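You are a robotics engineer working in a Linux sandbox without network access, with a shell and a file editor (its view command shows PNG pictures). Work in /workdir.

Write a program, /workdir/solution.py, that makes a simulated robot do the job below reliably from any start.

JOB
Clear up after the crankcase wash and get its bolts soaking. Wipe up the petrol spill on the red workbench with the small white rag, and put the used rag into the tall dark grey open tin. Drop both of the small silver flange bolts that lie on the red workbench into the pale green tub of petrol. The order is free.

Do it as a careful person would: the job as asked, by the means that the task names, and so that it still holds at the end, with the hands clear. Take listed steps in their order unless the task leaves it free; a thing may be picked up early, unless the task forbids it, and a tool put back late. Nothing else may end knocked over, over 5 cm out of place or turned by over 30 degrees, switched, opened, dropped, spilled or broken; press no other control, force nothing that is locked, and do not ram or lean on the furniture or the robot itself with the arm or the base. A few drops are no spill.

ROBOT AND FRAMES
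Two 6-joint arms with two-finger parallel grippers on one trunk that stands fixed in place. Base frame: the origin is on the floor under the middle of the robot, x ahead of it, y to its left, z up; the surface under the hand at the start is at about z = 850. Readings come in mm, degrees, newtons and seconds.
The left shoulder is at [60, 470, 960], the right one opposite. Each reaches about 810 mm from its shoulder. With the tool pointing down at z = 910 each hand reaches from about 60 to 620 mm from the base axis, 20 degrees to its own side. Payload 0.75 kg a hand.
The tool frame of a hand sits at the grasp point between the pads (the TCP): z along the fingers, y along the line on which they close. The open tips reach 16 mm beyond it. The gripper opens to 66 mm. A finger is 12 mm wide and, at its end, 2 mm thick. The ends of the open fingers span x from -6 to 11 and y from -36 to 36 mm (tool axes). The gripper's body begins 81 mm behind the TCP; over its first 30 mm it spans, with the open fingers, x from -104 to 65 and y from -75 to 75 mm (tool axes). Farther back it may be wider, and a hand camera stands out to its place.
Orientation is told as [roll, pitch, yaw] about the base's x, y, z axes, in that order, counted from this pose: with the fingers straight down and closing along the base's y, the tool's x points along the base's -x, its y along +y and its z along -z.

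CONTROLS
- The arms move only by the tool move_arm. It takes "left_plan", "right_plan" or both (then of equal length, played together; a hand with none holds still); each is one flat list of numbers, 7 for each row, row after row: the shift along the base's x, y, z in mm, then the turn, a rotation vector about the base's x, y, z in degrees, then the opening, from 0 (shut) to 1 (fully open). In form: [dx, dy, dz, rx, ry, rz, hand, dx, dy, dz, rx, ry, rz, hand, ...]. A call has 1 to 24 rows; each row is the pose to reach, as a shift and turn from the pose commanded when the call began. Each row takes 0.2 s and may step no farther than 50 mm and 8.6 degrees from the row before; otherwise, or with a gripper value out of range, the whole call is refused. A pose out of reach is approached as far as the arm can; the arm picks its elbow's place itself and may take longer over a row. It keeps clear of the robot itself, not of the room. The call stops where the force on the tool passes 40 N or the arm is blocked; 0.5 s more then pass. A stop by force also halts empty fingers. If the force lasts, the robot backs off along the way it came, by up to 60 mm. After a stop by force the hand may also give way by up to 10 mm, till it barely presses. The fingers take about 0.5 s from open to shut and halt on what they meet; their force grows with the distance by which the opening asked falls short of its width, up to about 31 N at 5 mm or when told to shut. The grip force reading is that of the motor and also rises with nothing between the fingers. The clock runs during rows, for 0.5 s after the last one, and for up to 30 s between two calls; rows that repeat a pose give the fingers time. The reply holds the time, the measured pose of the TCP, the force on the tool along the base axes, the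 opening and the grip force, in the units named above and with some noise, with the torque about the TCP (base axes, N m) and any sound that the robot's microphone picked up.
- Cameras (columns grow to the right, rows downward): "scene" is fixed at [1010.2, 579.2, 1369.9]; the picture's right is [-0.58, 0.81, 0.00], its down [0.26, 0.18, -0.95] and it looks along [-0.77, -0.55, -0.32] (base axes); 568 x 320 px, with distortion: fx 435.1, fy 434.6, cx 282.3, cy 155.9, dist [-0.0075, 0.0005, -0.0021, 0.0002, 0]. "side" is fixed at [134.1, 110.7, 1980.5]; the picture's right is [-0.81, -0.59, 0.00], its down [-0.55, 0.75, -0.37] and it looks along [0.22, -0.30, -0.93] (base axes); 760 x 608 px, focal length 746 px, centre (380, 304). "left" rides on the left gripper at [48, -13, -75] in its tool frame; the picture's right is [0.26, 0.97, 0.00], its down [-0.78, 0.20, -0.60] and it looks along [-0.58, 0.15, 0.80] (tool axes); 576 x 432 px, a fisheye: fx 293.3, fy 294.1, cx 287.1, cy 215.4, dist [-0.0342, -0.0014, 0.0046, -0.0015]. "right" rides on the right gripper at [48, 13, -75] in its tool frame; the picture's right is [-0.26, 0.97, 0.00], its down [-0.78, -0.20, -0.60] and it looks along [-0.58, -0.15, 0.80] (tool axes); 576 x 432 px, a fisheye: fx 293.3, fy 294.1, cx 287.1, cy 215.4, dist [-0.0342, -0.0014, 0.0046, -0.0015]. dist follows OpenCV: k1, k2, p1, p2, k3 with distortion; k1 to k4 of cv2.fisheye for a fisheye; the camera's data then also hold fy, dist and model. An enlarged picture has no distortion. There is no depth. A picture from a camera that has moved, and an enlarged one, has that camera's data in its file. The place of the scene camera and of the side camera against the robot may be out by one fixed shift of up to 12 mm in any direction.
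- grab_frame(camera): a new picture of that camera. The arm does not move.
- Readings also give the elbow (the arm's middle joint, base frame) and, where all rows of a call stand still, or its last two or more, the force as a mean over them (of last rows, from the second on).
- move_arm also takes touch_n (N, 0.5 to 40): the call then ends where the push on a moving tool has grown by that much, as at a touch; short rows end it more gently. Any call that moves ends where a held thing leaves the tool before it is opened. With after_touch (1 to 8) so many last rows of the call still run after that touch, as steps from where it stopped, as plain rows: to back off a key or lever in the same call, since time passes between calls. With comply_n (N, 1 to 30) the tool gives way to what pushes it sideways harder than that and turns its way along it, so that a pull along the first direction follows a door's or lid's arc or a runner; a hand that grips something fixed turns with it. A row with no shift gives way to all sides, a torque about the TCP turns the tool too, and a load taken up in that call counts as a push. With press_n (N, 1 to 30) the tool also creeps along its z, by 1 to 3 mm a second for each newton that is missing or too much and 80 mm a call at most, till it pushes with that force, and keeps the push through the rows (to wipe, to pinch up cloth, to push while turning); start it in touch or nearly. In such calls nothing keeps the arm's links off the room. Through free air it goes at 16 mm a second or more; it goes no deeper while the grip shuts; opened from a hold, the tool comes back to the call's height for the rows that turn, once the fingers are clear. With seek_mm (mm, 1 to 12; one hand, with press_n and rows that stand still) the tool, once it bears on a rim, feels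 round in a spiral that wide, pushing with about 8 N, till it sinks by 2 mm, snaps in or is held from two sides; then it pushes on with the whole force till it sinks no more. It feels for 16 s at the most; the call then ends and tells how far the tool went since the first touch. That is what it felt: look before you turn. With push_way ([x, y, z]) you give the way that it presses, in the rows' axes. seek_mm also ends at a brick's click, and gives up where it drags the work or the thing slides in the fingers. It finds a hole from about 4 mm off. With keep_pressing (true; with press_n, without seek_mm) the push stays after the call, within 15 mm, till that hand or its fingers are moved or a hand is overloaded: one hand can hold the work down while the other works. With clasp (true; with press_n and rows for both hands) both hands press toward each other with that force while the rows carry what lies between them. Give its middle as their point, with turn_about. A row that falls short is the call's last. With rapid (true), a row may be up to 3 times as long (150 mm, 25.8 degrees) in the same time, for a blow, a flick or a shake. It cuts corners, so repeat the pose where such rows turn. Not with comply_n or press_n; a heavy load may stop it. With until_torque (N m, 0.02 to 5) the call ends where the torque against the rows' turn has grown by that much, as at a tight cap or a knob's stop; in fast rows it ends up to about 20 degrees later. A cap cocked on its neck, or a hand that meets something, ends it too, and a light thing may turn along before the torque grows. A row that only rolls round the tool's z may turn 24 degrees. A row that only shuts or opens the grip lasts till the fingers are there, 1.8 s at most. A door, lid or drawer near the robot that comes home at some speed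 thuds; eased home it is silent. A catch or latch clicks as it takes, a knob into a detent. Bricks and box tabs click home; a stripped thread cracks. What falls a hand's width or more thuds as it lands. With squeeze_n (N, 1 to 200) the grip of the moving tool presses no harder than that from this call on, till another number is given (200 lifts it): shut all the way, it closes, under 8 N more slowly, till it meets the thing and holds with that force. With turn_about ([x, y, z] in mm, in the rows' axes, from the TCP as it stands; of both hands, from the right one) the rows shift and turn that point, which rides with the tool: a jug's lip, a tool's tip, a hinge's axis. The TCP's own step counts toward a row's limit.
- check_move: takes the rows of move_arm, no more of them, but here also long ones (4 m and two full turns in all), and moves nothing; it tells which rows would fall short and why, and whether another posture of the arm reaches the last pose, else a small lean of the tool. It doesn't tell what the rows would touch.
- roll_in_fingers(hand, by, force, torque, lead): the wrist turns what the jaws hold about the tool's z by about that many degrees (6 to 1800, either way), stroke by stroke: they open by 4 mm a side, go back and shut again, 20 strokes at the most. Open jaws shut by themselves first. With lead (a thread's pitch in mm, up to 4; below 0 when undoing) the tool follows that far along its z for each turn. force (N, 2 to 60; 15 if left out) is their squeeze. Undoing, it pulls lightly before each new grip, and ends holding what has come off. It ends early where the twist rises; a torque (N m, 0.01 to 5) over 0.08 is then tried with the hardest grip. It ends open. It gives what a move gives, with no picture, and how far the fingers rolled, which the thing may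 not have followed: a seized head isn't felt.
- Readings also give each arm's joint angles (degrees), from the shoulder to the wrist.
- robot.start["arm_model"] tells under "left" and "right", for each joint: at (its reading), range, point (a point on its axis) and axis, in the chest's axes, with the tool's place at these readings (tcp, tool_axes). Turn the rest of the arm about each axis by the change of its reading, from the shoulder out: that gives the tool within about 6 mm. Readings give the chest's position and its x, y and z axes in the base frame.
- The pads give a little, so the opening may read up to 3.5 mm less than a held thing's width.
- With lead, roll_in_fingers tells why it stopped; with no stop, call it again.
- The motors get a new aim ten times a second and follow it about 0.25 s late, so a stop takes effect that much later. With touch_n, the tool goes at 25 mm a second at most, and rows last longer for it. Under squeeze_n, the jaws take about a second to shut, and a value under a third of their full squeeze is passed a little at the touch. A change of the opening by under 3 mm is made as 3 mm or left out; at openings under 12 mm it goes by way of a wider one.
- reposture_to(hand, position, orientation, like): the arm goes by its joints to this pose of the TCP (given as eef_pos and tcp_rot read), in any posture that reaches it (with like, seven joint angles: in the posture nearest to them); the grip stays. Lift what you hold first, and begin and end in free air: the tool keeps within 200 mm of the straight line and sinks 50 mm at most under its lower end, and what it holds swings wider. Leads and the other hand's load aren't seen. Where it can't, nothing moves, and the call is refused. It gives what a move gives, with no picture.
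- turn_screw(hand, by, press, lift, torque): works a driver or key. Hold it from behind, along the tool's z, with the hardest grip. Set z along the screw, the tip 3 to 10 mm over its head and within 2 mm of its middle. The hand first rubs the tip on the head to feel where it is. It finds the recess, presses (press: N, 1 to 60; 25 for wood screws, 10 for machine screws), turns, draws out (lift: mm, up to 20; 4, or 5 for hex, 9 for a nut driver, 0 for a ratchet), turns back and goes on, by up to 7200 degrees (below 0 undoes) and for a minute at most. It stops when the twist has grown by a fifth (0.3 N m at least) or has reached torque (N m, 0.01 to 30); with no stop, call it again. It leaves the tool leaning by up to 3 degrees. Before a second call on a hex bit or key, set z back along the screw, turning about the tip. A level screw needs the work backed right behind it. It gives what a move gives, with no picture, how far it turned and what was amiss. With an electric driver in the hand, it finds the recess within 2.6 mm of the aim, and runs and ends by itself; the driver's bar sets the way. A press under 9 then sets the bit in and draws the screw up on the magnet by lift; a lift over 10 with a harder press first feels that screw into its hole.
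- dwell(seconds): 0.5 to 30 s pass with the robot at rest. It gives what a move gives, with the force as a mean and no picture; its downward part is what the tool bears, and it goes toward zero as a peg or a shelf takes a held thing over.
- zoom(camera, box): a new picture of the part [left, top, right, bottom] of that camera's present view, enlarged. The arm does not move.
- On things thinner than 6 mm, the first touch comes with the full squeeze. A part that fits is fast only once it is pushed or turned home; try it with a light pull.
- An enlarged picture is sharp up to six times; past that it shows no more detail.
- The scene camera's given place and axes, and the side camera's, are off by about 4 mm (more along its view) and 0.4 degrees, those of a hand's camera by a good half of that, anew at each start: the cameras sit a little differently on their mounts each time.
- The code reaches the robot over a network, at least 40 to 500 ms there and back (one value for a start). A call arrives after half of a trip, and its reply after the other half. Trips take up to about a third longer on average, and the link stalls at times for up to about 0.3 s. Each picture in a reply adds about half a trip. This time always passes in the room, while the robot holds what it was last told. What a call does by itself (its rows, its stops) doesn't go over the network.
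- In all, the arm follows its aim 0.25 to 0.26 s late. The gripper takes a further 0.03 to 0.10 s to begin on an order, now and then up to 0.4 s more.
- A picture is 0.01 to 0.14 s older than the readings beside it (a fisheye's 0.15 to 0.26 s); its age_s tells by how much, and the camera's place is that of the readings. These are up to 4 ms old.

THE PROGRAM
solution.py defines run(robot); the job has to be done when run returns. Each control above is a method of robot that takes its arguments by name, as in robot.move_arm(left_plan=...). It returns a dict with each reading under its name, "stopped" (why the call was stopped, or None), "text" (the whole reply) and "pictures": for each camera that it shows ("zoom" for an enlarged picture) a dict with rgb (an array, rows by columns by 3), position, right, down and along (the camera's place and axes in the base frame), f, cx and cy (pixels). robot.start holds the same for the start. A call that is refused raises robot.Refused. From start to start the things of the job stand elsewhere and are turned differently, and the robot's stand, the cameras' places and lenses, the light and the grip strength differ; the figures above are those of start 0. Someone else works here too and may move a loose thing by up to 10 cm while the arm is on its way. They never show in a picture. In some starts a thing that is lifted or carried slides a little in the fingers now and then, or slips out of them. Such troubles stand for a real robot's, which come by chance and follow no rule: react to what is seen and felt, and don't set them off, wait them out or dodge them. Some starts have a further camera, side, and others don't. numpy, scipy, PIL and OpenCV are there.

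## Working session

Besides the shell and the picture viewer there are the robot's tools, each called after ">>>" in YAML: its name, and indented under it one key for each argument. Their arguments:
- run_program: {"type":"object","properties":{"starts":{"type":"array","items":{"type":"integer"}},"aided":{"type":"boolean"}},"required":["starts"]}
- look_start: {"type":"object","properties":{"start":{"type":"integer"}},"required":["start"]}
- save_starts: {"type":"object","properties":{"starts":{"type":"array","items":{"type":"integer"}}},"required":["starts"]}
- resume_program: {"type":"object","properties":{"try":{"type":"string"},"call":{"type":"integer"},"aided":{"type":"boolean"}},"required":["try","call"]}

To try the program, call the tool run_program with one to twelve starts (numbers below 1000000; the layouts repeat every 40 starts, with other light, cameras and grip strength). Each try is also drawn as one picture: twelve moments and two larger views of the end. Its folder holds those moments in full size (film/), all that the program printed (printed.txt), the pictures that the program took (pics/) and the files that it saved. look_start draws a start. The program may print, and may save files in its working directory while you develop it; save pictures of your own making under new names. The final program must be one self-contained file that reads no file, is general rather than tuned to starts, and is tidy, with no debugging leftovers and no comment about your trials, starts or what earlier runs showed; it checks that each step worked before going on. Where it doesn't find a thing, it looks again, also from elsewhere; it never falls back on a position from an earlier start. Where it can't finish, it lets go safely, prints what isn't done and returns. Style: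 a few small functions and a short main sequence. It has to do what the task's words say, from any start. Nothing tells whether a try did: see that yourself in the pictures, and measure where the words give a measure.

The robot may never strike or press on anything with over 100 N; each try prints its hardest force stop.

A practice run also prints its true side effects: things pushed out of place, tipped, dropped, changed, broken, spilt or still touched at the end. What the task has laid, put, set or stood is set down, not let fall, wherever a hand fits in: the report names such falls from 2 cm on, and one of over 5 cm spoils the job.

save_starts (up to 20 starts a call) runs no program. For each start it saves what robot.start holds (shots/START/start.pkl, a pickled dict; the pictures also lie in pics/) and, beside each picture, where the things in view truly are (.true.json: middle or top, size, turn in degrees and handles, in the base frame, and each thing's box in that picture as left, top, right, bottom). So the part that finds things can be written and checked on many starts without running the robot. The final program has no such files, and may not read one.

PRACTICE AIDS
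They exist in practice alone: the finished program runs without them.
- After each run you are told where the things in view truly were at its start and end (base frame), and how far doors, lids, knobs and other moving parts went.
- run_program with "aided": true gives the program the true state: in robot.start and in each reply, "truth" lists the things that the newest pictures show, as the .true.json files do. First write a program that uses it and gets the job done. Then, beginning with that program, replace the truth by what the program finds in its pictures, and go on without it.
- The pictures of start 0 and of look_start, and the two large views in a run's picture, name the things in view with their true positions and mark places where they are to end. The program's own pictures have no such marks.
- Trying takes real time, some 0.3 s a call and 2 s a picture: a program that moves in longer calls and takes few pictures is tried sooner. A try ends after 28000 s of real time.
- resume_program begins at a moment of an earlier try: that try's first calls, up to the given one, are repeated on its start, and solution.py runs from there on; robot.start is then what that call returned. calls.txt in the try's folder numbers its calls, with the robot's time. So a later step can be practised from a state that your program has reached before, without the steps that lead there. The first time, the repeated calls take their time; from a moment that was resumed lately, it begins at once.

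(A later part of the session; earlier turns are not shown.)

```bash
cd /workdir && ls && wc -l src/*.py && cat src/d_task.py
```

```text
build.sh
exp_head.py
fake.py
final.py
geo.py
last.sh
lg.py
mont.py
off.py
pics
runs
shots
showlog.py
solution.py
src
src_v11
start0
sub.py
sumlog.sh
t1.py
t10.py
t11.py
t12.py
t13.py
t14.py
t15.py
t16.py
t17.py
t18.py
t19.py
t2.py
t20.py
t3.py
t4.py
t5.py
t6.py
t7.py
t8.py
t9.py
truth.py
v
  220 src/a_vision.py
  236 src/b_find.py
  210 src/c_move.py
  294 src/d_task.py
   57 src/x_debug.py
   64 src/x_hook.py
   52 src/x_motion.py
 1133 total


# ---------------------------------------------------------------- skills

SURVEY = [(290, 400, 1104, 0, 10), (280, 130, 1094, 20, 10), (390, 160, 1074, 15, 0),  # x, y, z, yaw, lean; left arm
          (350, 140, 1074, 75, 8), (370, 310, 1094, 75, 12), (350, 470, 1104, 75, 12)]
RAG_OPENING = 40.0
LEVEL_STANCES = level_stances(range(-180, 181, 10))


def survey(bench, arms):
    """Look the bench over with both hands, from somewhat other places each time, and find everything."""
    views, vary = [], (0, 1, -1)[bench.surveys % 3]
    bench.surveys += 1
    for arm in arms:
        if not arm.load and arm.opening == 0:
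            arm.let_go()
        arm.park()
    for arm in arms:
        arm.opening = 0.0 if arm.load else FULL_OPENING
        for x, y, z, yaw, lean in SURVEY:
            yaw = -arm.side * (yaw + 12 * vary)
            place = x - 15 * abs(vary), arm.side * (y + 25 * vary), z + HANG[arm.load] / 2
            arm.go(arm.within_reach(np.r_[place, lean * way(yaw), yaw]))
            views.append(arm.look())
        arm.park()
    if bench.joint:
        views = [view for view in views if view.fitted]
    else:
        views, bench.joint = build_map(views)
    if not views:
        raise Upset("the bench was not recognised")
    bench.update(views)
    if len(bench.containers) < 2:
        raise Upset("the tin or the tub was not seen")
    if any(arm.load for arm in arms):  # the load itself shows in the pictures
        bench.bolts, bench.rag = [], None


def plan_landing(arm, place, stances, opening):
    """The pose in which to come down on a place of the bench, and its cost; no pose if there is no way."""
    poses, strains, cost = arm.plan([[*place, BENCH_Z + up] for up in (0, 30, 60)], stances, opening, steadiness=9)
    return (poses[0], cost) if strains.max() < TIGHT else (None, np.inf)


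def plan_delivery(arm, container, load):
    """The poses from above a container down into it, as deep as there is room, and their cost."""
    heights = np.r_[container.top + HANG[load] + 22, np.arange(container.top - 10, BENCH_Z + 60, -10)[:6]]
    poses, strains, cost = arm.plan([[*container.centre, z] for z in heights], FREE_STANCES, arm.release_opening - 6)
    count = np.argmax(np.r_[strains >= TIGHT, True])
    return (poses[:count], min(cost, 40)) if count > 1 else (None, np.inf)


def choose_arm(arms, cost_to_take, cost_to_bring):
    """The arm that is best placed to take a thing and bring it where it is needed; the other one parks."""
    costs = [2 * cost_to_take(arm) + min(cost_to_bring(arm), 100) for arm in arms]
    if min(costs) == np.inf:
        raise Upset("no hand gets at the thing")
    arms[1 - int(np.argmin(costs))].park()
    return arms[int(np.argmin(costs))]


def pinch(arm, pose, opening, force, load):
    """Come down on the bench, shut the fingers there and lift; checks that they hold something."""
    arm.opening = opening
    arm.touch_down(pose, force)
    arm.opening = 0.0
    arm.press([arm.pose], force, hold=5)
    arm.lift(80)
    if arm.width < EMPTY:
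        raise Upset(f"the fingers missed the {load}")
    arm.load = load


def plan_bolt_grip(arm, place, heading):
    """Pose, cost and opening for a bolt: across its shank or, close by a container, aslant or by its ends."""
    for skews, opening, penalty in (((0,), 28.0, 0), ((-30, 30), 28.0, 20), ((90,), 54.0, 60)):
        yaws = [heading + skew + half_turns for skew in skews for half_turns in range(-360, 361, 180)]
        pose, cost = plan_landing(arm, place, level_stances(yaws, (0, -6, 6)), opening)
        if pose is not None:
            break
    return pose, cost + penalty, opening


def take_bolt(bench, arms):
    """Pick up a bolt, aiming anew at each look on the way down; one look may miss it behind a finger."""
    if not bench.bolts:
        raise Upset("a bolt was not seen")
    place, heading, _ = bench.bolts.pop(0)
    arm = choose_arm(arms, lambda arm: plan_bolt_grip(arm, place, heading)[1],
                     lambda arm: plan_delivery(arm, bench.tub, "bolt")[1])
    pose, _, opening = plan_bolt_grip(arm, place, heading)
    for height in (80, 35):
        for _ in range(2):
            arm.hover(pose, height, opening)
            seen = [middle for middle, turn, _ in bench.find_bolts([arm.look()], map_grid(1.0, BENCH_Z + 5, place, 70))
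                    if distance(middle, place) < 14 and abs(way(turn) @ way(heading)) > 0.95]
            if seen:
                pose[:2] = seen[0]
                break
        else:
            raise Upset("the bolt is no longer where it was")
    pinch(arm, pose, opening, 2, "bolt")
    return arm


def take_rag(bench, arms, cost_to_bring):
    """Pinch up the rag at its middle, or somewhat nearer if that is hard to reach."""
    def plan(arm):
        nearer = -way(arm.azimuth(middle)) * np.sqrt(len(bench.rag)) / 4
        plans = [plan_landing(arm, middle + n * nearer, LEVEL_STANCES, RAG_OPENING) for n in range(3)]
        return min(((pose, cost + 5 * n) for n, (pose, cost) in enumerate(plans)), key=lambda plan: plan[1])

    if bench.rag is None:
        raise Upset("the rag was not seen")
    middle = bench.rag.mean(0)
    arm = choose_arm(arms, lambda arm: plan(arm)[1], cost_to_bring)
    pose = plan(arm)[0]
    for height in (100, 45):
        arm.hover(pose, height, RAG_OPENING)
        if not bench.rag_in_place(arm.look()):
            raise Upset("the rag is no longer where it was")
    pinch(arm, pose, RAG_OPENING, 6, "rag")
    bench.rag = None
    return arm


def set_down(bench, arms, arm):
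    """Lay the load on a free spot of the bench that both arms reach."""
    spots = map_grid(10.0).reshape(-1, 3)
    room = [spots[:, 0] - bench.front + 20, bench.gaps(spots)[1]]
    room += [distance(spots, container.centre) - container.radius - 30 for container in bench.containers]
    room += [650 - distance(spots, each.shoulder) for each in arms]
    room += [distance(spots, bolt[0]) for bolt in bench.bolts]
    pose, _ = plan_landing(arm, spots[np.argmax(np.min(room, 0)), :2], LEVEL_STANCES, arm.release_opening)
    if pose is None:
        raise Upset("there is no free spot on the bench")
    arm.go(at_height(pose, BENCH_Z + 70))
    arm.look()
    arm.touch_down(pose, 2)
    arm.let_go()
    arm.lift(90)


def deliver(bench, arms, arm, container):
    """Lower the load into the container and let go there, or leave it for the other arm."""
    for checked in (False, True):
        poses, _ = plan_delivery(arm, container, arm.load)
        if poses is None:
            set_down(bench, arms, arm)
            raise Upset(f"the {container.name} is out of this arm's reach")
        arm.go(poses[0])
        if not checked and not container.in_place(arm.look(mask_rag=False)):
            raise Upset(f"the {container.name} is no longer where it was")
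    try:
        arm.follow(poses[1:], step=15)
    except Upset:
        if arm.load:  # else it has slipped out over the container's mouth, which is as good
            raise
    arm.let_go()
    arm.follow(poses[-2::-1], step=15)


def lanes(bench, wet, direction):
    """A to-and-fro path on the bench over the wet points that keeps off the containers."""
    axes = np.array([way(direction), way(direction + 90)])
    along, across = axes @ wet.T
    places = []
    for lane, offset in enumerate(np.linspace(across.min() - 5, across.max() + 5, int(np.ptp(across) / 17) + 2)):
        near = along[abs(across - offset) < 14]
        if len(near):
            stops = np.linspace(near.min() - 20, near.max() + 20, int(np.ptp(near) / 14) + 4)
            places += [[stop, offset] @ axes for stop in stops[::-1 if lane % 2 else 1]]
    places = np.array(places)
    for c in bench.containers:
        places = c.centre + (places - c.centre) * ((c.radius + 32) / distance(places, c.centre)).clip(1)[:, None]
    return np.c_[places, np.full(len(places), BENCH_Z + 2)]


def rub(bench, arms, arm, wet, direction):
    """Press the rag on the bench and pass it once over the wet points, or leave it for the other arm."""
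    poses, strains, _ = arm.plan(lanes(bench, wet, direction), FREE_STANCES, 3)
    if np.mean(strains < TIGHT) < 0.6:
        set_down(bench, arms, arm)
        raise Upset("the spill is out of this arm's reach")
    poses = poses[strains < TIGHT]
    arm.go(at_height(poses[0], BENCH_Z + 70))
    arm.look()
    arm.touch_down(poses[0], 3)
    arm.press([at_height(pose, arm.pose[2]) for pose in poses], 3, step=18)
    arm.lift(100)


def wet_points(bench, arm):
    """Look at the spill past the hanging rag, from as many sides as it takes; gives what is still wet."""
    middle, views = bench.spill.mean(0), []
    plans = [arm.plan([[*(middle - 140 * way(yaw + 97 * arm.side)), BENCH_Z + 125]], level_stances([yaw]), 3)
             for yaw in range(-180, 181, 30)]
    for poses, strains, _ in sorted(plans, key=lambda plan: plan[2])[:4]:
        if strains[0] < TIGHT:
            arm.go(poses[0])
            views.append(arm.look())
            wet, share = bench.still_wet(views)
            if share > 0.95 or len(wet):
                return wet
    raise Upset("the place of the spill could not be seen")


# ---------------------------------------------------------------- the job

class Job:
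    """The steps of the job and how far they have got. A step that is done does nothing."""

    def __init__(self, robot):
        self.bench = Bench()
        self.arms = [Arm(robot, self.bench, name) for name in ("right", "left")]
        self.up_to_date = False
        self.soaked, self.rubs, self.wiped, self.binned = 0, 0, False, False

    def holder(self, load):
        return next((arm for arm in self.arms if arm.load == load), None)

    def attempt(self, step):
        """Try a step a few times, looking the bench over after each upset; if it fails, lay the load down."""
        for _ in range(6):
            try:
                if not self.up_to_date:
                    survey(self.bench, self.arms)
                    self.up_to_date = True
                return step()
            except Upset as upset:
                print(f"Looking again: {upset}.")
                self.up_to_date = False
        for arm in self.arms * 2:
            if arm.load:
                with contextlib.suppress(Upset):
                    set_down(self.bench, self.arms, arm)

    def soak_bolts(self):
        while self.soaked < 2:
            deliver(self.bench, self.arms, self.holder("bolt") or take_bolt(self.bench, self.arms), self.bench.tub)
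            self.soaked += 1

    def wipe_spill(self):
        """Two passes over the whole spill, then more over whatever is left of it."""
        bench = self.bench
        if self.wiped or self.binned:
            return
        if bench.spill is None:
            raise Upset("the spill was not seen")
        arm = self.holder("rag") or take_rag(
            bench, self.arms, lambda arm: 3 * plan_landing(arm, bench.spill.mean(0), FREE_STANCES, 3)[1])
        wet = bench.spill
        while not self.wiped and self.rubs < 12:
            if self.rubs >= 2:
                before, wet = len(wet), wet_points(bench, arm)
                self.wiped = not len(wet) or 0.7 * before < len(wet) < 200  # a speck that stays is a mark in the top
            if not self.wiped:
                rub(bench, self.arms, arm, wet, (0, 90, 45, 135)[self.rubs % 4])
                self.rubs += 1

    def bin_rag(self):
        bench = self.bench
        if self.rubs and not self.binned:
            arm = self.holder("rag") or take_rag(bench, self.arms, lambda arm: plan_delivery(arm, bench.tin, "rag")[1])
            deliver(bench, self.arms, arm, bench.tin)
            self.binned = True
        self.up_to_date = False

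    def review(self):
        """Whatever still lies on the bench is not done, whatever the fingers felt."""
        bench = self.bench
        self.soaked = min(self.soaked, max(2 - sum(score > 0.42 for _, _, score in bench.bolts), 0))
        if bench.rag is not None and distance(bench.rag.mean(0), bench.tin.centre) < 200:
            self.binned = False

    def finish(self):
        for arm in self.arms:
            with contextlib.suppress(Upset):
                arm.park()
        left = [text for text, done in ((f"{2 - self.soaked} bolt(s) not in the tub", self.soaked == 2),
                                        ("the spill is not wiped up", self.wiped),
                                        ("the rag is not in the tin", self.binned)) if not done]
        print("Not done: " + "; ".join(left) + "." if left else "All done.")


def run(robot):
    job = Job(robot)
    for _ in range(2):
        for step in (job.soak_bolts, job.wipe_spill, job.bin_rag, job.review):
            job.attempt(step)
        if job.soaked == 2 and job.binned:
            break
    job.finish()
```

```bash
cd /workdir && cat src/a_vision.py && cat build.sh
```

```text
"""Wipe up the petrol spill, put the rag into the tin and drop both bolts into the tub.

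The arms' readings are some degrees off, so every hand-camera picture is matched to a map of the
bench's mottled top. That gives the true pose of the hand, and all moves are aimed with it.
Lengths are in mm, angles in degrees, places in the base frame.
"""
import contextlib
import itertools

import cv2
import numpy as np
from scipy import ndimage
from scipy.optimize import least_squares
from scipy.spatial.transform import Rotation as Rot

BENCH_Z = 850.0
MAP_LOW, MAP_HIGH = np.array([140.0, -640.0]), np.array([800.0, 660.0])  # mapped part of the bench
TIP = 16.0  # the fingertips reach this far beyond the TCP
FULL_OPENING = 66.0
FINGER_HULLS = [  # one finger in tool axes, y counted from its pad
    [(7, -1, 17), (-5, -1, 17), (7, 4, 17), (-5, 4, 17), (17, 0, -45), (19, 30, -36), (-26, 1, -70), (-26, 30, -70)],
    [(20, 8, -30), (20, 34, -32), (14, 46, -50), (22, 8, -50), (10, 46, -75), (-26, 1, -70), (-26, 44, -75)]]


# ---------------------------------------------------------------- pictures and the map

def distance(a, b):
    """Between places, as seen from above."""
    return np.linalg.norm(np.asarray(a)[..., :2] - np.asarray(b)[..., :2], axis=-1)


def blur(image, sigma):
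    return cv2.GaussianBlur(np.asarray(image, np.float32), (0, 0), sigma)


def disc(radius):
    size = 2 * int(round(radius)) + 1
    return cv2.getStructuringElement(cv2.MORPH_ELLIPSE, (size, size))


def grow(mask, radius):
    """The mask widened by the radius, or narrowed if that is negative."""
    return (cv2.dilate if radius > 0 else cv2.erode)(mask.astype(np.uint8), disc(abs(radius))) > 0


def masked_blur(image, mask, sigma):
    weight = mask[..., None] if image.ndim == 3 else mask
    total = blur(mask, sigma) + 1e-4
    return blur(image * weight, sigma) / (total[..., None] if image.ndim == 3 else total)


def map_grid(step, z=BENCH_Z, near=None, reach=0):
    """A level grid of points over the whole map, or within some reach of a place."""
    low, high = (MAP_LOW, MAP_HIGH) if near is None else (near[:2] - reach, near[:2] + reach)
    x, y = np.meshgrid(*(np.arange(a, b, step, dtype=np.float32) for a, b in zip(low, high)), indexing="ij")
    return np.stack([x, y, np.full_like(x, z)], -1)


def balanced(rgb, clear):
    """The colours scaled so that the bench's grey is about (1, 1, 1), whatever the light."""
    r, g, b = blur(rgb, 2)[clear].T + 2
    red = (r > 1.25 * g) & (r < 2.6 * g) & (abs(b - g) < 0.17 * g) & (g > 25)
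    if red.sum() < 500:
        return (rgb + np.float32(2)) / 80
    level, blue = np.median(g[red]), np.median(b[red] / g[red])
    return (rgb + np.float32(2)) / np.float32([level / blue, level, level * blue])


class View:
    """A fisheye picture from a hand, with the camera's pose as read and as corrected."""

    def __init__(self, picture, in_the_way):
        self.focal = np.array([picture["f"], picture["fy"]])
        self.centre = np.array([picture["cx"], picture["cy"]])
        self.dist = [float(k) for k in picture["dist"]]
        self.read_pos = np.array(picture["position"], float)
        self.read_rot = Rot.from_matrix(np.array([picture[k] for k in ("right", "down", "along")]).T)
        self.fitted = False  # to the map
        self.correct(np.zeros(6))
        hidden = np.zeros(picture["rgb"].shape[:2], np.uint8)
        for corners in in_the_way:
            edges = np.vstack([np.linspace(a, b, 6) for a, b in itertools.combinations(corners, 2)])
            cv2.fillConvexPoly(hidden, cv2.convexHull(self.project(edges).astype(np.int32)), 1)
        rows, cols = np.indices(hidden.shape)
        self.clear = ~grow(hidden, 6) & (np.hypot(cols - self.centre[0], rows - self.centre[1]) < 0.98 * self.focal[0])
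        self.rgb = balanced(picture["rgb"], self.clear)

    def correct(self, error):
        """Set the pose: the reading shifted by error[:3] and turned by error[3:]."""
        self.error = np.array(error, float)
        self.pos = self.read_pos + error[:3]
        self.axes = (Rot.from_rotvec(error[3:], degrees=True) * self.read_rot).as_matrix()

    def _stretch(self, angle):
        a2, k = angle * angle, self.dist
        return 1 + a2 * (k[0] + a2 * (k[1] + a2 * (k[2] + a2 * k[3])))

    def project(self, points):
        q = (points - self.pos.astype(points.dtype)) @ self.axes.astype(points.dtype)
        radius = np.hypot(q[..., 0], q[..., 1]) + 1e-6
        angle = np.minimum(np.arctan2(radius, q[..., 2]), 1.5)
        return q[..., :2] * (angle * self._stretch(angle) / radius)[..., None] * self.focal + self.centre

    def rays(self, pixels):
        """Unit rays in the camera's own axes."""
        flat = (np.asarray(pixels, float) - self.centre) / self.focal
        angle = radius = np.linalg.norm(flat, axis=-1, keepdims=True) + 1e-9
        for _ in range(5):
            angle = radius / self._stretch(angle)
        return np.concatenate([flat / radius * np.sin(angle), np.cos(angle)], -1)

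    def land(self, rays, z=BENCH_Z):
        """Where the rays meet the height z."""
        way = rays @ self.axes.T
        return self.pos + way * (z - self.pos[2]) / np.minimum(way[..., 2:], -0.02)

    def shows(self, mask, points):
        """Whether each point of a grid falls on the picture's mask."""
        return cv2.remap(mask.astype(np.uint8), self.project(points).astype(np.float32), None, cv2.INTER_NEAREST) > 0

    def from_above(self, grid, slant=2.2):
        """The picture laid onto a level grid of points, and the mask of the points that it shows."""
        pixels = self.project(grid).astype(np.float32)
        height = self.pos[2] - grid[0, 0, 2]
        steep = np.hypot(grid[..., 0] - self.pos[0], grid[..., 1] - self.pos[1]) < slant * height
        seen = cv2.remap(self.clear.astype(np.uint8), pixels, None, cv2.INTER_NEAREST) > 0
        return cv2.remap(self.rgb, pixels, None, cv2.INTER_LINEAR, borderMode=cv2.BORDER_REPLICATE), seen & steep


def bench_coloured(rgb, seen):
    """Red to grey, and about as bright as the bench."""
    r, g, b = np.moveaxis(rgb, -1, 0)
    return seen & (r > 0.88 * g) & (r < 2.7 * g) & (abs(b - g) < 0.17 * g) & (g > 0.55) & (g < 1.7)


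def texture(view, step):
    """The bench's pattern as the view shows it, free of lighting; zero elsewhere."""
    rgb, seen = view.from_above(map_grid(step))
    bench = grow(bench_coloured(blur(rgb, 1), seen), -2)
    log = np.log(rgb + 0.1)
    bands = np.stack([log[..., 0] - log[..., 1], log[..., 1]], -1)
    detail = masked_blur(bands, bench, 1.2) - masked_blur(bands, bench, 7)
    return np.tanh(detail / np.float32([0.05, 0.06])) * bench[..., None]


def match(first, second, step, reach):
    """Pairs of bench points at which two textures show the same spot, sought within the reach."""
    half, gap, far = 16, 6, int(reach / step)
    padded = np.pad(second, ((far, far), (far, far), (0, 0)))
    filled = [cv2.blur((t[..., 0] != 0).astype(np.float32), (2 * half, 2 * half)) for t in (first, second)]
    usable = (filled[0] > 0.6) & (ndimage.maximum_filter(filled[1], far) > 0.6)
    spots = np.argwhere(usable[half:-half:gap, half:-half:gap]) * gap + half
    pairs = []
    for i, j in spots[np.random.default_rng(0).permutation(len(spots))[:160]]:
        patch = first[i - half:i + half + 1, j - half:j + half + 1]
        score = cv2.matchTemplate(padded[i - half:i + half + 2 * far + 1, j - half:j + half + 2 * far + 1], patch,
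                                  cv2.TM_SQDIFF)
        score = 1 - score / (2 * np.sum(patch ** 2))
        _, best, _, (v, u) = cv2.minMaxLoc(score)
        if best > 0.6 and 0 < u < 2 * far and 0 < v < 2 * far:
            fine = [(a - c) / (2 * (a + c - 2 * best) - 1e-9)
                    for a, _, c in (score[u - 1:u + 2, v], score[u, v - 1:v + 2])]
            pairs.append([(i, j), (i + u - far + fine[0], j + v - far + fine[1])])
    if len(pairs) < 16:
        return None
    pairs = np.array(pairs, float) * step + MAP_LOW
    warp, agree = cv2.findHomography(pairs[:, 0], pairs[:, 1], cv2.RANSAC, 1.2 * step)
    if warp is None or agree.sum() < 16:
        return None
    return np.dstack([pairs, np.full((len(pairs), 2), BENCH_Z)])[agree.ravel() > 0]


def misfit(view, rays, points):
    """How far the view's rays pass from the points, in pixels."""
    way = (points - view.pos) @ view.axes
    return (np.cross(way / np.linalg.norm(way, axis=1, keepdims=True), rays) * view.focal[0]).ravel()


def solve_poses(views, residuals):
    """Correct the views so that the residuals vanish, staying near the readings."""
    def cost(errors):
        for view, error in zip(views, errors.reshape(-1, 6)):
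            view.correct(error)
        found = residuals()
        return np.concatenate([found / (1 + found ** 2) ** 0.25, (errors.reshape(-1, 6) / [8, 8, 4, 4, 4, 4]).ravel()])
    cost(least_squares(cost, np.concatenate([v.error for v in views]), max_nfev=15).x)


def build_map(views):
    """Fit the views to one another. Gives those that fit and their joint textures, by step."""
    for step, reach in ((2.5, 110), (2.5, 30), (1.5, 8)):
        textures, links = [texture(v, step) for v in views], []
        for (a, ta), (b, tb) in itertools.combinations(zip(views, textures), 2):
            pairs = match(ta, tb, step, reach) if distance(a.pos, b.pos) < 500 else None
            if pairs is not None:
                links.append((a, a.rays(a.project(pairs[:60, 0])), b, b.rays(b.project(pairs[:60, 1]))))
        if not links:
            return [], {}
        solve_poses(views, lambda: np.concatenate([misfit(a, ra, b.land(rb)) for a, ra, b, rb in links]))
    views = [v for v in views if any(v in (a, b) for a, _, b, _ in links)]
    joint = {}
    for step in (2.5, 1.5):
        textures = [texture(v, step) for v in views]
        weights = [(t != 0) * (300 / np.linalg.norm(map_grid(step) - v.pos, axis=-1, keepdims=True)) ** 4
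                   for t, v in zip(textures, views)]
        joint[step] = (sum(t * w for t, w in zip(textures, weights)) / (sum(weights) + 1e-9)).astype(np.float32)
    return views, joint


def locate(view, joint):
    """Correct one view against the map; it stays as it was if it doesn't fit."""
    before = view.error
    for step, reach in ((2.5, 70), (1.5, 20), (1.5, 6)):
        pairs = match(texture(view, step), joint[step], step, reach)
        view.fitted = pairs is not None
        if view.fitted:
            rays = view.rays(view.project(pairs[:, 0]))
            solve_poses([view], lambda: misfit(view, rays, pairs[:, 1]))
    if not view.fitted:
        view.correct(before)
cd /workdir; cat src/a_vision.py src/b_find.py src/c_move.py src/d_task.py > final.py
if [ "$1" = final ]; then cp final.py solution.py
elif [ "$1" = hook ]; then (cat final.py; sed '/^#HOOK/r src/x_hook.py' src/x_debug.py) > solution.py
else cat final.py src/x_debug.py > solution.py; fi
```

```bash
cd /workdir && cat src/b_find.py
```

```text
# ---------------------------------------------------------------- finding things

class Container:
    """An open cylinder on the bench; colour tells the pixels that may be its inside."""

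    def __init__(self, name, radius, height, colour):
        self.name, self.radius, self.top, self.colour = name, radius, BENCH_Z + height, colour
        self.centre = self.doubted = None

    def likeness(self, views, grid):
        """For each point of the grid: how well a light rim round a plain inside is centred there."""
        step = grid[1, 0, 0] - grid[0, 0, 0]
        off_rim = np.hypot(*np.meshgrid(*[np.arange(-50, 51) * step] * 2)) - self.radius
        ring, inside = (np.float32(k / k.sum()) for k in (np.exp(-(off_rim / 2) ** 2), abs(off_rim + 10) < 4))
        sums = np.zeros((4,) + grid.shape[:2], np.float32)
        for view in views:
            rgb, seen = view.from_above(grid, 3.0)
            coloured = self.colour(*np.moveaxis(rgb, -1, 0))
            ridge = cv2.morphologyEx(np.log(rgb[..., 1] + 0.2), cv2.MORPH_TOPHAT, disc(3))
            edge = around(grow(grow(coloured & (rgb[..., 1] > 1.1), -2), 2), -1, 0)
            rim = cv2.dilate(np.clip((ridge - 0.05) / 0.1, edge, 1), disc(1)) * grow(seen, -3)
            layers = (rim, ring), (seen, ring), ((coloured & seen) * (1 - rim), inside), (seen, inside)
            sums += [cv2.filter2D(np.float32(layer), -1, kernel) for layer, kernel in layers]
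        return sums[0] / (sums[1] + 0.08) * sums[2] / (sums[3] + 0.08)

    def find(self, views, within=None):
        """Seek it all over the bench, or within some mm of its place; tells whether it was seen."""
        grid = map_grid(1.5, self.top) if within is None else map_grid(1.5, self.top, self.centre, within + 80)
        score = self.likeness(views, grid)
        if within is not None:
            score *= distance(grid, self.centre) < within
        found = score.max() > 0.27
        if found:
            self.centre = grid[np.unravel_index(score.argmax(), score.shape)][:2].astype(float)
        return found

    def in_place(self, view):
        """Whether the close view shows it at its place, or a survey has found it there again since that was in doubt."""
        if self.find([view], within=25):
            return True
        doubted, self.doubted = self.doubted, self.centre
        return doubted is not None and distance(doubted, self.centre) < 10

    def hides(self, view, grid):
        """The points of the grid that lie behind it for this view."""
        hidden = np.zeros(grid.shape[:2], bool)
        for z in np.linspace(BENCH_Z, min(self.top + 3, view.pos[2] - 10), 10):
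            share = float((z - BENCH_Z) / (view.pos[2] - BENCH_Z))
            offset = grid[..., :2] * (1 - share) + (view.pos[:2] * share - self.centre).astype(np.float32)
            hidden |= np.hypot(offset[..., 0], offset[..., 1]) < self.radius + 4
        return hidden


def dark_grey(r, g, b):
    return (g < 1.1) & (r < 1.25 * g) & (r > 0.8 * g)


def pale_green_or_amber(r, g, b):
    return (g > 1.08 * r) & (g < 1.7 * r) & (g > 1.02 * b) & (g > 0.9) | (r > 1.5 * g) & (b < 0.72 * g)


def rag_coloured(rgb, fresh=False):
    """White, or beige and duller once it is wet."""
    r, g, b = np.moveaxis(blur(rgb, 0.7), -1, 0)
    return (g > (1.75 if fresh else 1.5)) & (r > 0.85 * g) & (r < 1.22 * g) & (b > 0.6 * g)


def brighter(channel, seen, width):
    """By how much each point is brighter than the bench around it (log ratio)."""
    level = np.where(seen, np.clip(channel * 70, 1, 255), 70).astype(np.uint8)
    return np.log((level + 4.0) / (cv2.medianBlur(level, width) + 4.0))


def patches(mask, grid, least, most):
    """Each patch of the mask with an area in that range: a window round it, its mask there, its points."""
    step = grid[1, 0, 0] - grid[0, 0, 0]
    _, labels, stats, _ = cv2.connectedComponentsWithStats(mask.astype(np.uint8))
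    for label, (left, top, width, height, area) in enumerate(stats[1:], 1):
        if least <= area * step ** 2 <= most:
            window = np.s_[max(top - 20, 0):top + height + 20, max(left - 20, 0):left + width + 20]
            inside = labels[window] == label
            yield window, inside, grid[window][inside][:, :2].astype(float)


def mask_of(points, grid):
    """The cells of the grid on which the points lie."""
    mask = np.zeros(grid.shape[:2], bool)
    cells = np.rint((np.reshape(points, (-1, 2)) - grid[0, 0, :2]) / (grid[1, 0, 0] - grid[0, 0, 0])).astype(int)
    mask[tuple(cells[((cells >= 0) & (cells < mask.shape)).all(1)].T)] = True
    return mask


def around(mask, inner, outer):
    return grow(mask, outer) & ~grow(mask, inner)


def long_axis(points):
    """Middle, heading, length and width of a patch of points."""
    axes = np.linalg.eigh(np.cov(points.T))[1][:, ::-1]
    low, high = (points @ axes).min(0), (points @ axes).max(0)
    middle = axes @ [(low[0] + high[0]) / 2, (points @ axes)[:, 1].mean()]
    return middle, np.degrees(np.arctan2(axes[1, 0], axes[0, 0])), *(high - low)


class Bench:
    """What is known of the bench: its map, where the things of the job are and where there is room."""
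    VOXEL = 10.0

    def __init__(self):
        self.tin, self.tub = Container("tin", 61, 150, dark_grey), Container("tub", 46.5, 85, pale_green_or_amber)
        self.joint, self.front, self.others, self.clearance = {}, MAP_LOW[0], None, None
        self.bolts, self.rag, self.spill, self.surveys = [], None, None, 0

    @property
    def containers(self):
        return [c for c in (self.tin, self.tub) if c.centre is not None]

    def evidence(self, views, grid, measure):
        """The means over the views of some measures of the bench seen from above; near views count most."""
        total, weights = 0.0, 1e-9
        for view in views:
            rgb, seen = view.from_above(grid)
            for container in self.containers:
                seen &= ~container.hides(view, grid)
            weight = seen * (300 / np.linalg.norm(grid - view.pos.astype(np.float32), axis=-1)) ** 4
            total, weights = total + np.float32(measure(rgb, seen)) * weight, weights + weight
        return total / weights

    def update(self, views):
        """Find everything in the views of a survey."""
        for container in (self.tin, self.tub):
            if not container.find(views):
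                container.centre = None
        grid = map_grid(2.0)
        seen, bare, red = self.evidence(views, grid, lambda rgb, seen: [
            seen, bench_coloured(rgb, seen), bench_coloured(rgb, seen) & (rgb[..., 0] > 1.25 * rgb[..., 1])])
        self.front = grid[np.argmax(red.mean(1) > 0.2), 0, 0]
        self.rag = self.find_rag(views)
        if self.others is None and self.rag is not None:
            rag = mask_of(self.rag, grid)
            self.others = grow(grow((seen > 0.5) & (bare < 0.3) & ~grow(rag, 4), -3), 7) & ~rag
        if self.spill is None:
            self.spill = self.find_spill(views)
        self.bolts = [bolt for bolt in self.find_bolts(views, map_grid(1.0, BENCH_Z + 5))
                      if self.others is None or not self.others[mask_of(bolt[0], grid)].any()]
        self.carve(views)

    def find_bolts(self, views, grid):
        """Middle and heading of the short bright streaks on the bare bench, the clearest first."""
        shine, bare = self.evidence(views, grid, lambda rgb, seen: [
            np.clip(brighter(rgb[..., 1], seen, 25), 0, 0.6), bench_coloured(rgb, seen)])
        found, bolts = [], []
        for limit in (0.12, 0.2, 0.3):
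            for window, mask, points in patches(grow(grow(shine > limit, 2), -2), grid, 90, 520):
                middle, heading, length, width = long_axis(points)
                ring = around(mask, 3, 12)
                score = np.percentile(shine[window][mask], 75) - 4 * shine[window][ring].mean() - 0.01 * abs(length - 39)
                if 26 < length < 50 and width < 17 and bare[window][ring].mean() > 0.6 and middle[0] > self.front:
                    found.append((score, middle, heading))
        for score, middle, heading in sorted(found, key=lambda bolt: -bolt[0]):
            if score > 0.3 and all(distance(middle, other[0]) > 15 for other in bolts):
                bolts.append((middle, heading, score))
        return bolts

    def find_rag(self, views):
        """The points of the patch that is pale in all views and stands out best from what is round it."""
        grid, fresh = map_grid(2.0), self.others is None
        pale, smooth = self.evidence(views, grid, lambda rgb, seen: [
            rag_coloured(rgb, fresh),
            cv2.morphologyEx(np.log(blur(rgb[..., 1], 0.7)), cv2.MORPH_GRADIENT, disc(1)) < 0.15])
        if fresh:  # it still lies flat, and the other pale things are not known yet
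            solid, least = (pale > 0.75) & (smooth > 0.75), 4000
        else:
            solid, least = grow(grow(pale > 0.6, 3), -3) & ~self.others, 700
        found = [(pale[window][mask].mean() - pale[window][around(mask, 4, 9)].mean(), points)
                 for window, mask, points in patches(grow(grow(solid, -5), 5), grid, least, 12000)]
        score, points = max(found, key=lambda patch: patch[0], default=(0, None))
        return points if score > 0.6 else None

    def rag_in_place(self, view):
        """Whether most of what the view shows of the rag's place is still pale."""
        grid = map_grid(2.0, near=self.rag.mean(0), reach=70)
        pale, seen = self.evidence([view], grid, lambda rgb, seen: [rag_coloured(rgb), seen]) * mask_of(self.rag, grid)
        return pale.sum() >= 0.7 * seen.sum()

    def sheen(self, views, grid):
        """Per point: how much lighter it is than the bench round it, how red, how bare, and if it is seen."""
        width = int(160 / (grid[1, 0, 0] - grid[0, 0, 0])) + 1
        return self.evidence(views, grid, lambda rgb, seen: [
            np.clip(brighter(blur(rgb[..., 1], 0.7), seen, width), -0.1, 0.4), np.log(rgb[..., 0] / rgb[..., 1]),
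            bench_coloured(rgb, seen), seen])

    def find_spill(self, views):
        """The points of the light, pinkish patch that stands out best from the bare bench."""
        grid = map_grid(2.0)
        light, red, bare, seen = self.sheen(views, grid)
        found = []
        for window, mask, points in patches(grow(grow(light > 0.14, -4), 4), grid, 2500, 15000):
            ring = around(mask, 2, 8) & (seen[window] > 0.5)
            if ring.any() and bare[window][ring].mean() > 0.9 and points[:, 0].min() > self.front:
                found.append((light[window][mask].mean() - light[window][ring].mean()
                              + 2 * np.median(red[window][mask]), points))
        score, points = max(found, key=lambda patch: patch[0], default=(0, None))
        return points if score > 0.3 else None

    def still_wet(self, views):
        """The points of the spill that are still wet, and the share of the spill that the views show."""
        grid = map_grid(1.0, near=self.spill.mean(0), reach=130)
        light, _, _, seen = self.sheen(views, grid)
        spill = mask_of(self.spill, grid)
        wet = grow(grow((light > 0.2) & grow(spill, 15), -3), 3)
        return grid[wet][:, :2].astype(float), (seen[grow(spill, 12)] > 0.5).mean()

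    def carve(self, views):
        """Work out the distance to the other things: what no view sees the bench through may be solid."""
        masks = [grow(bench_coloured(blur(view.rgb, 1.5), view.clear), -4) for view in views]
        grid = map_grid(self.VOXEL)
        solid = [(grid[..., 0] > self.front + 20) & np.any([view.shows(view.clear, grid) for view in views], 0)]
        for container in self.containers:
            solid[0] &= distance(grid, container.centre) > container.radius + 25
        for z in np.arange(BENCH_Z, BENCH_Z + 500, self.VOXEL):
            through = [view.shows(mask, map_grid(self.VOXEL, z)) for view, mask in zip(views, masks)]
            solid.append(solid[-1] & ~np.any(through, 0) & (z < BENCH_Z + 290))
        self.clearance = ndimage.distance_transform_edt(~np.dstack(solid[1:])) * self.VOXEL

    def gaps(self, points):
        """From each point to the nearest container's wall, and to the nearest other thing."""
        walls = others = np.full(points.shape[:-1], 500.0)
        for c in self.containers:
            walls = np.minimum(walls, np.hypot(distance(points, c.centre) - c.radius, (points[..., 2] - c.top).clip(0)))
        if self.clearance is not None:
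            cells = (points - [*MAP_LOW, BENCH_Z]) / self.VOXEL
            others = ndimage.map_coordinates(self.clearance, np.moveaxis(cells, -1, 0), order=1, mode="nearest")
        return walls, others
```

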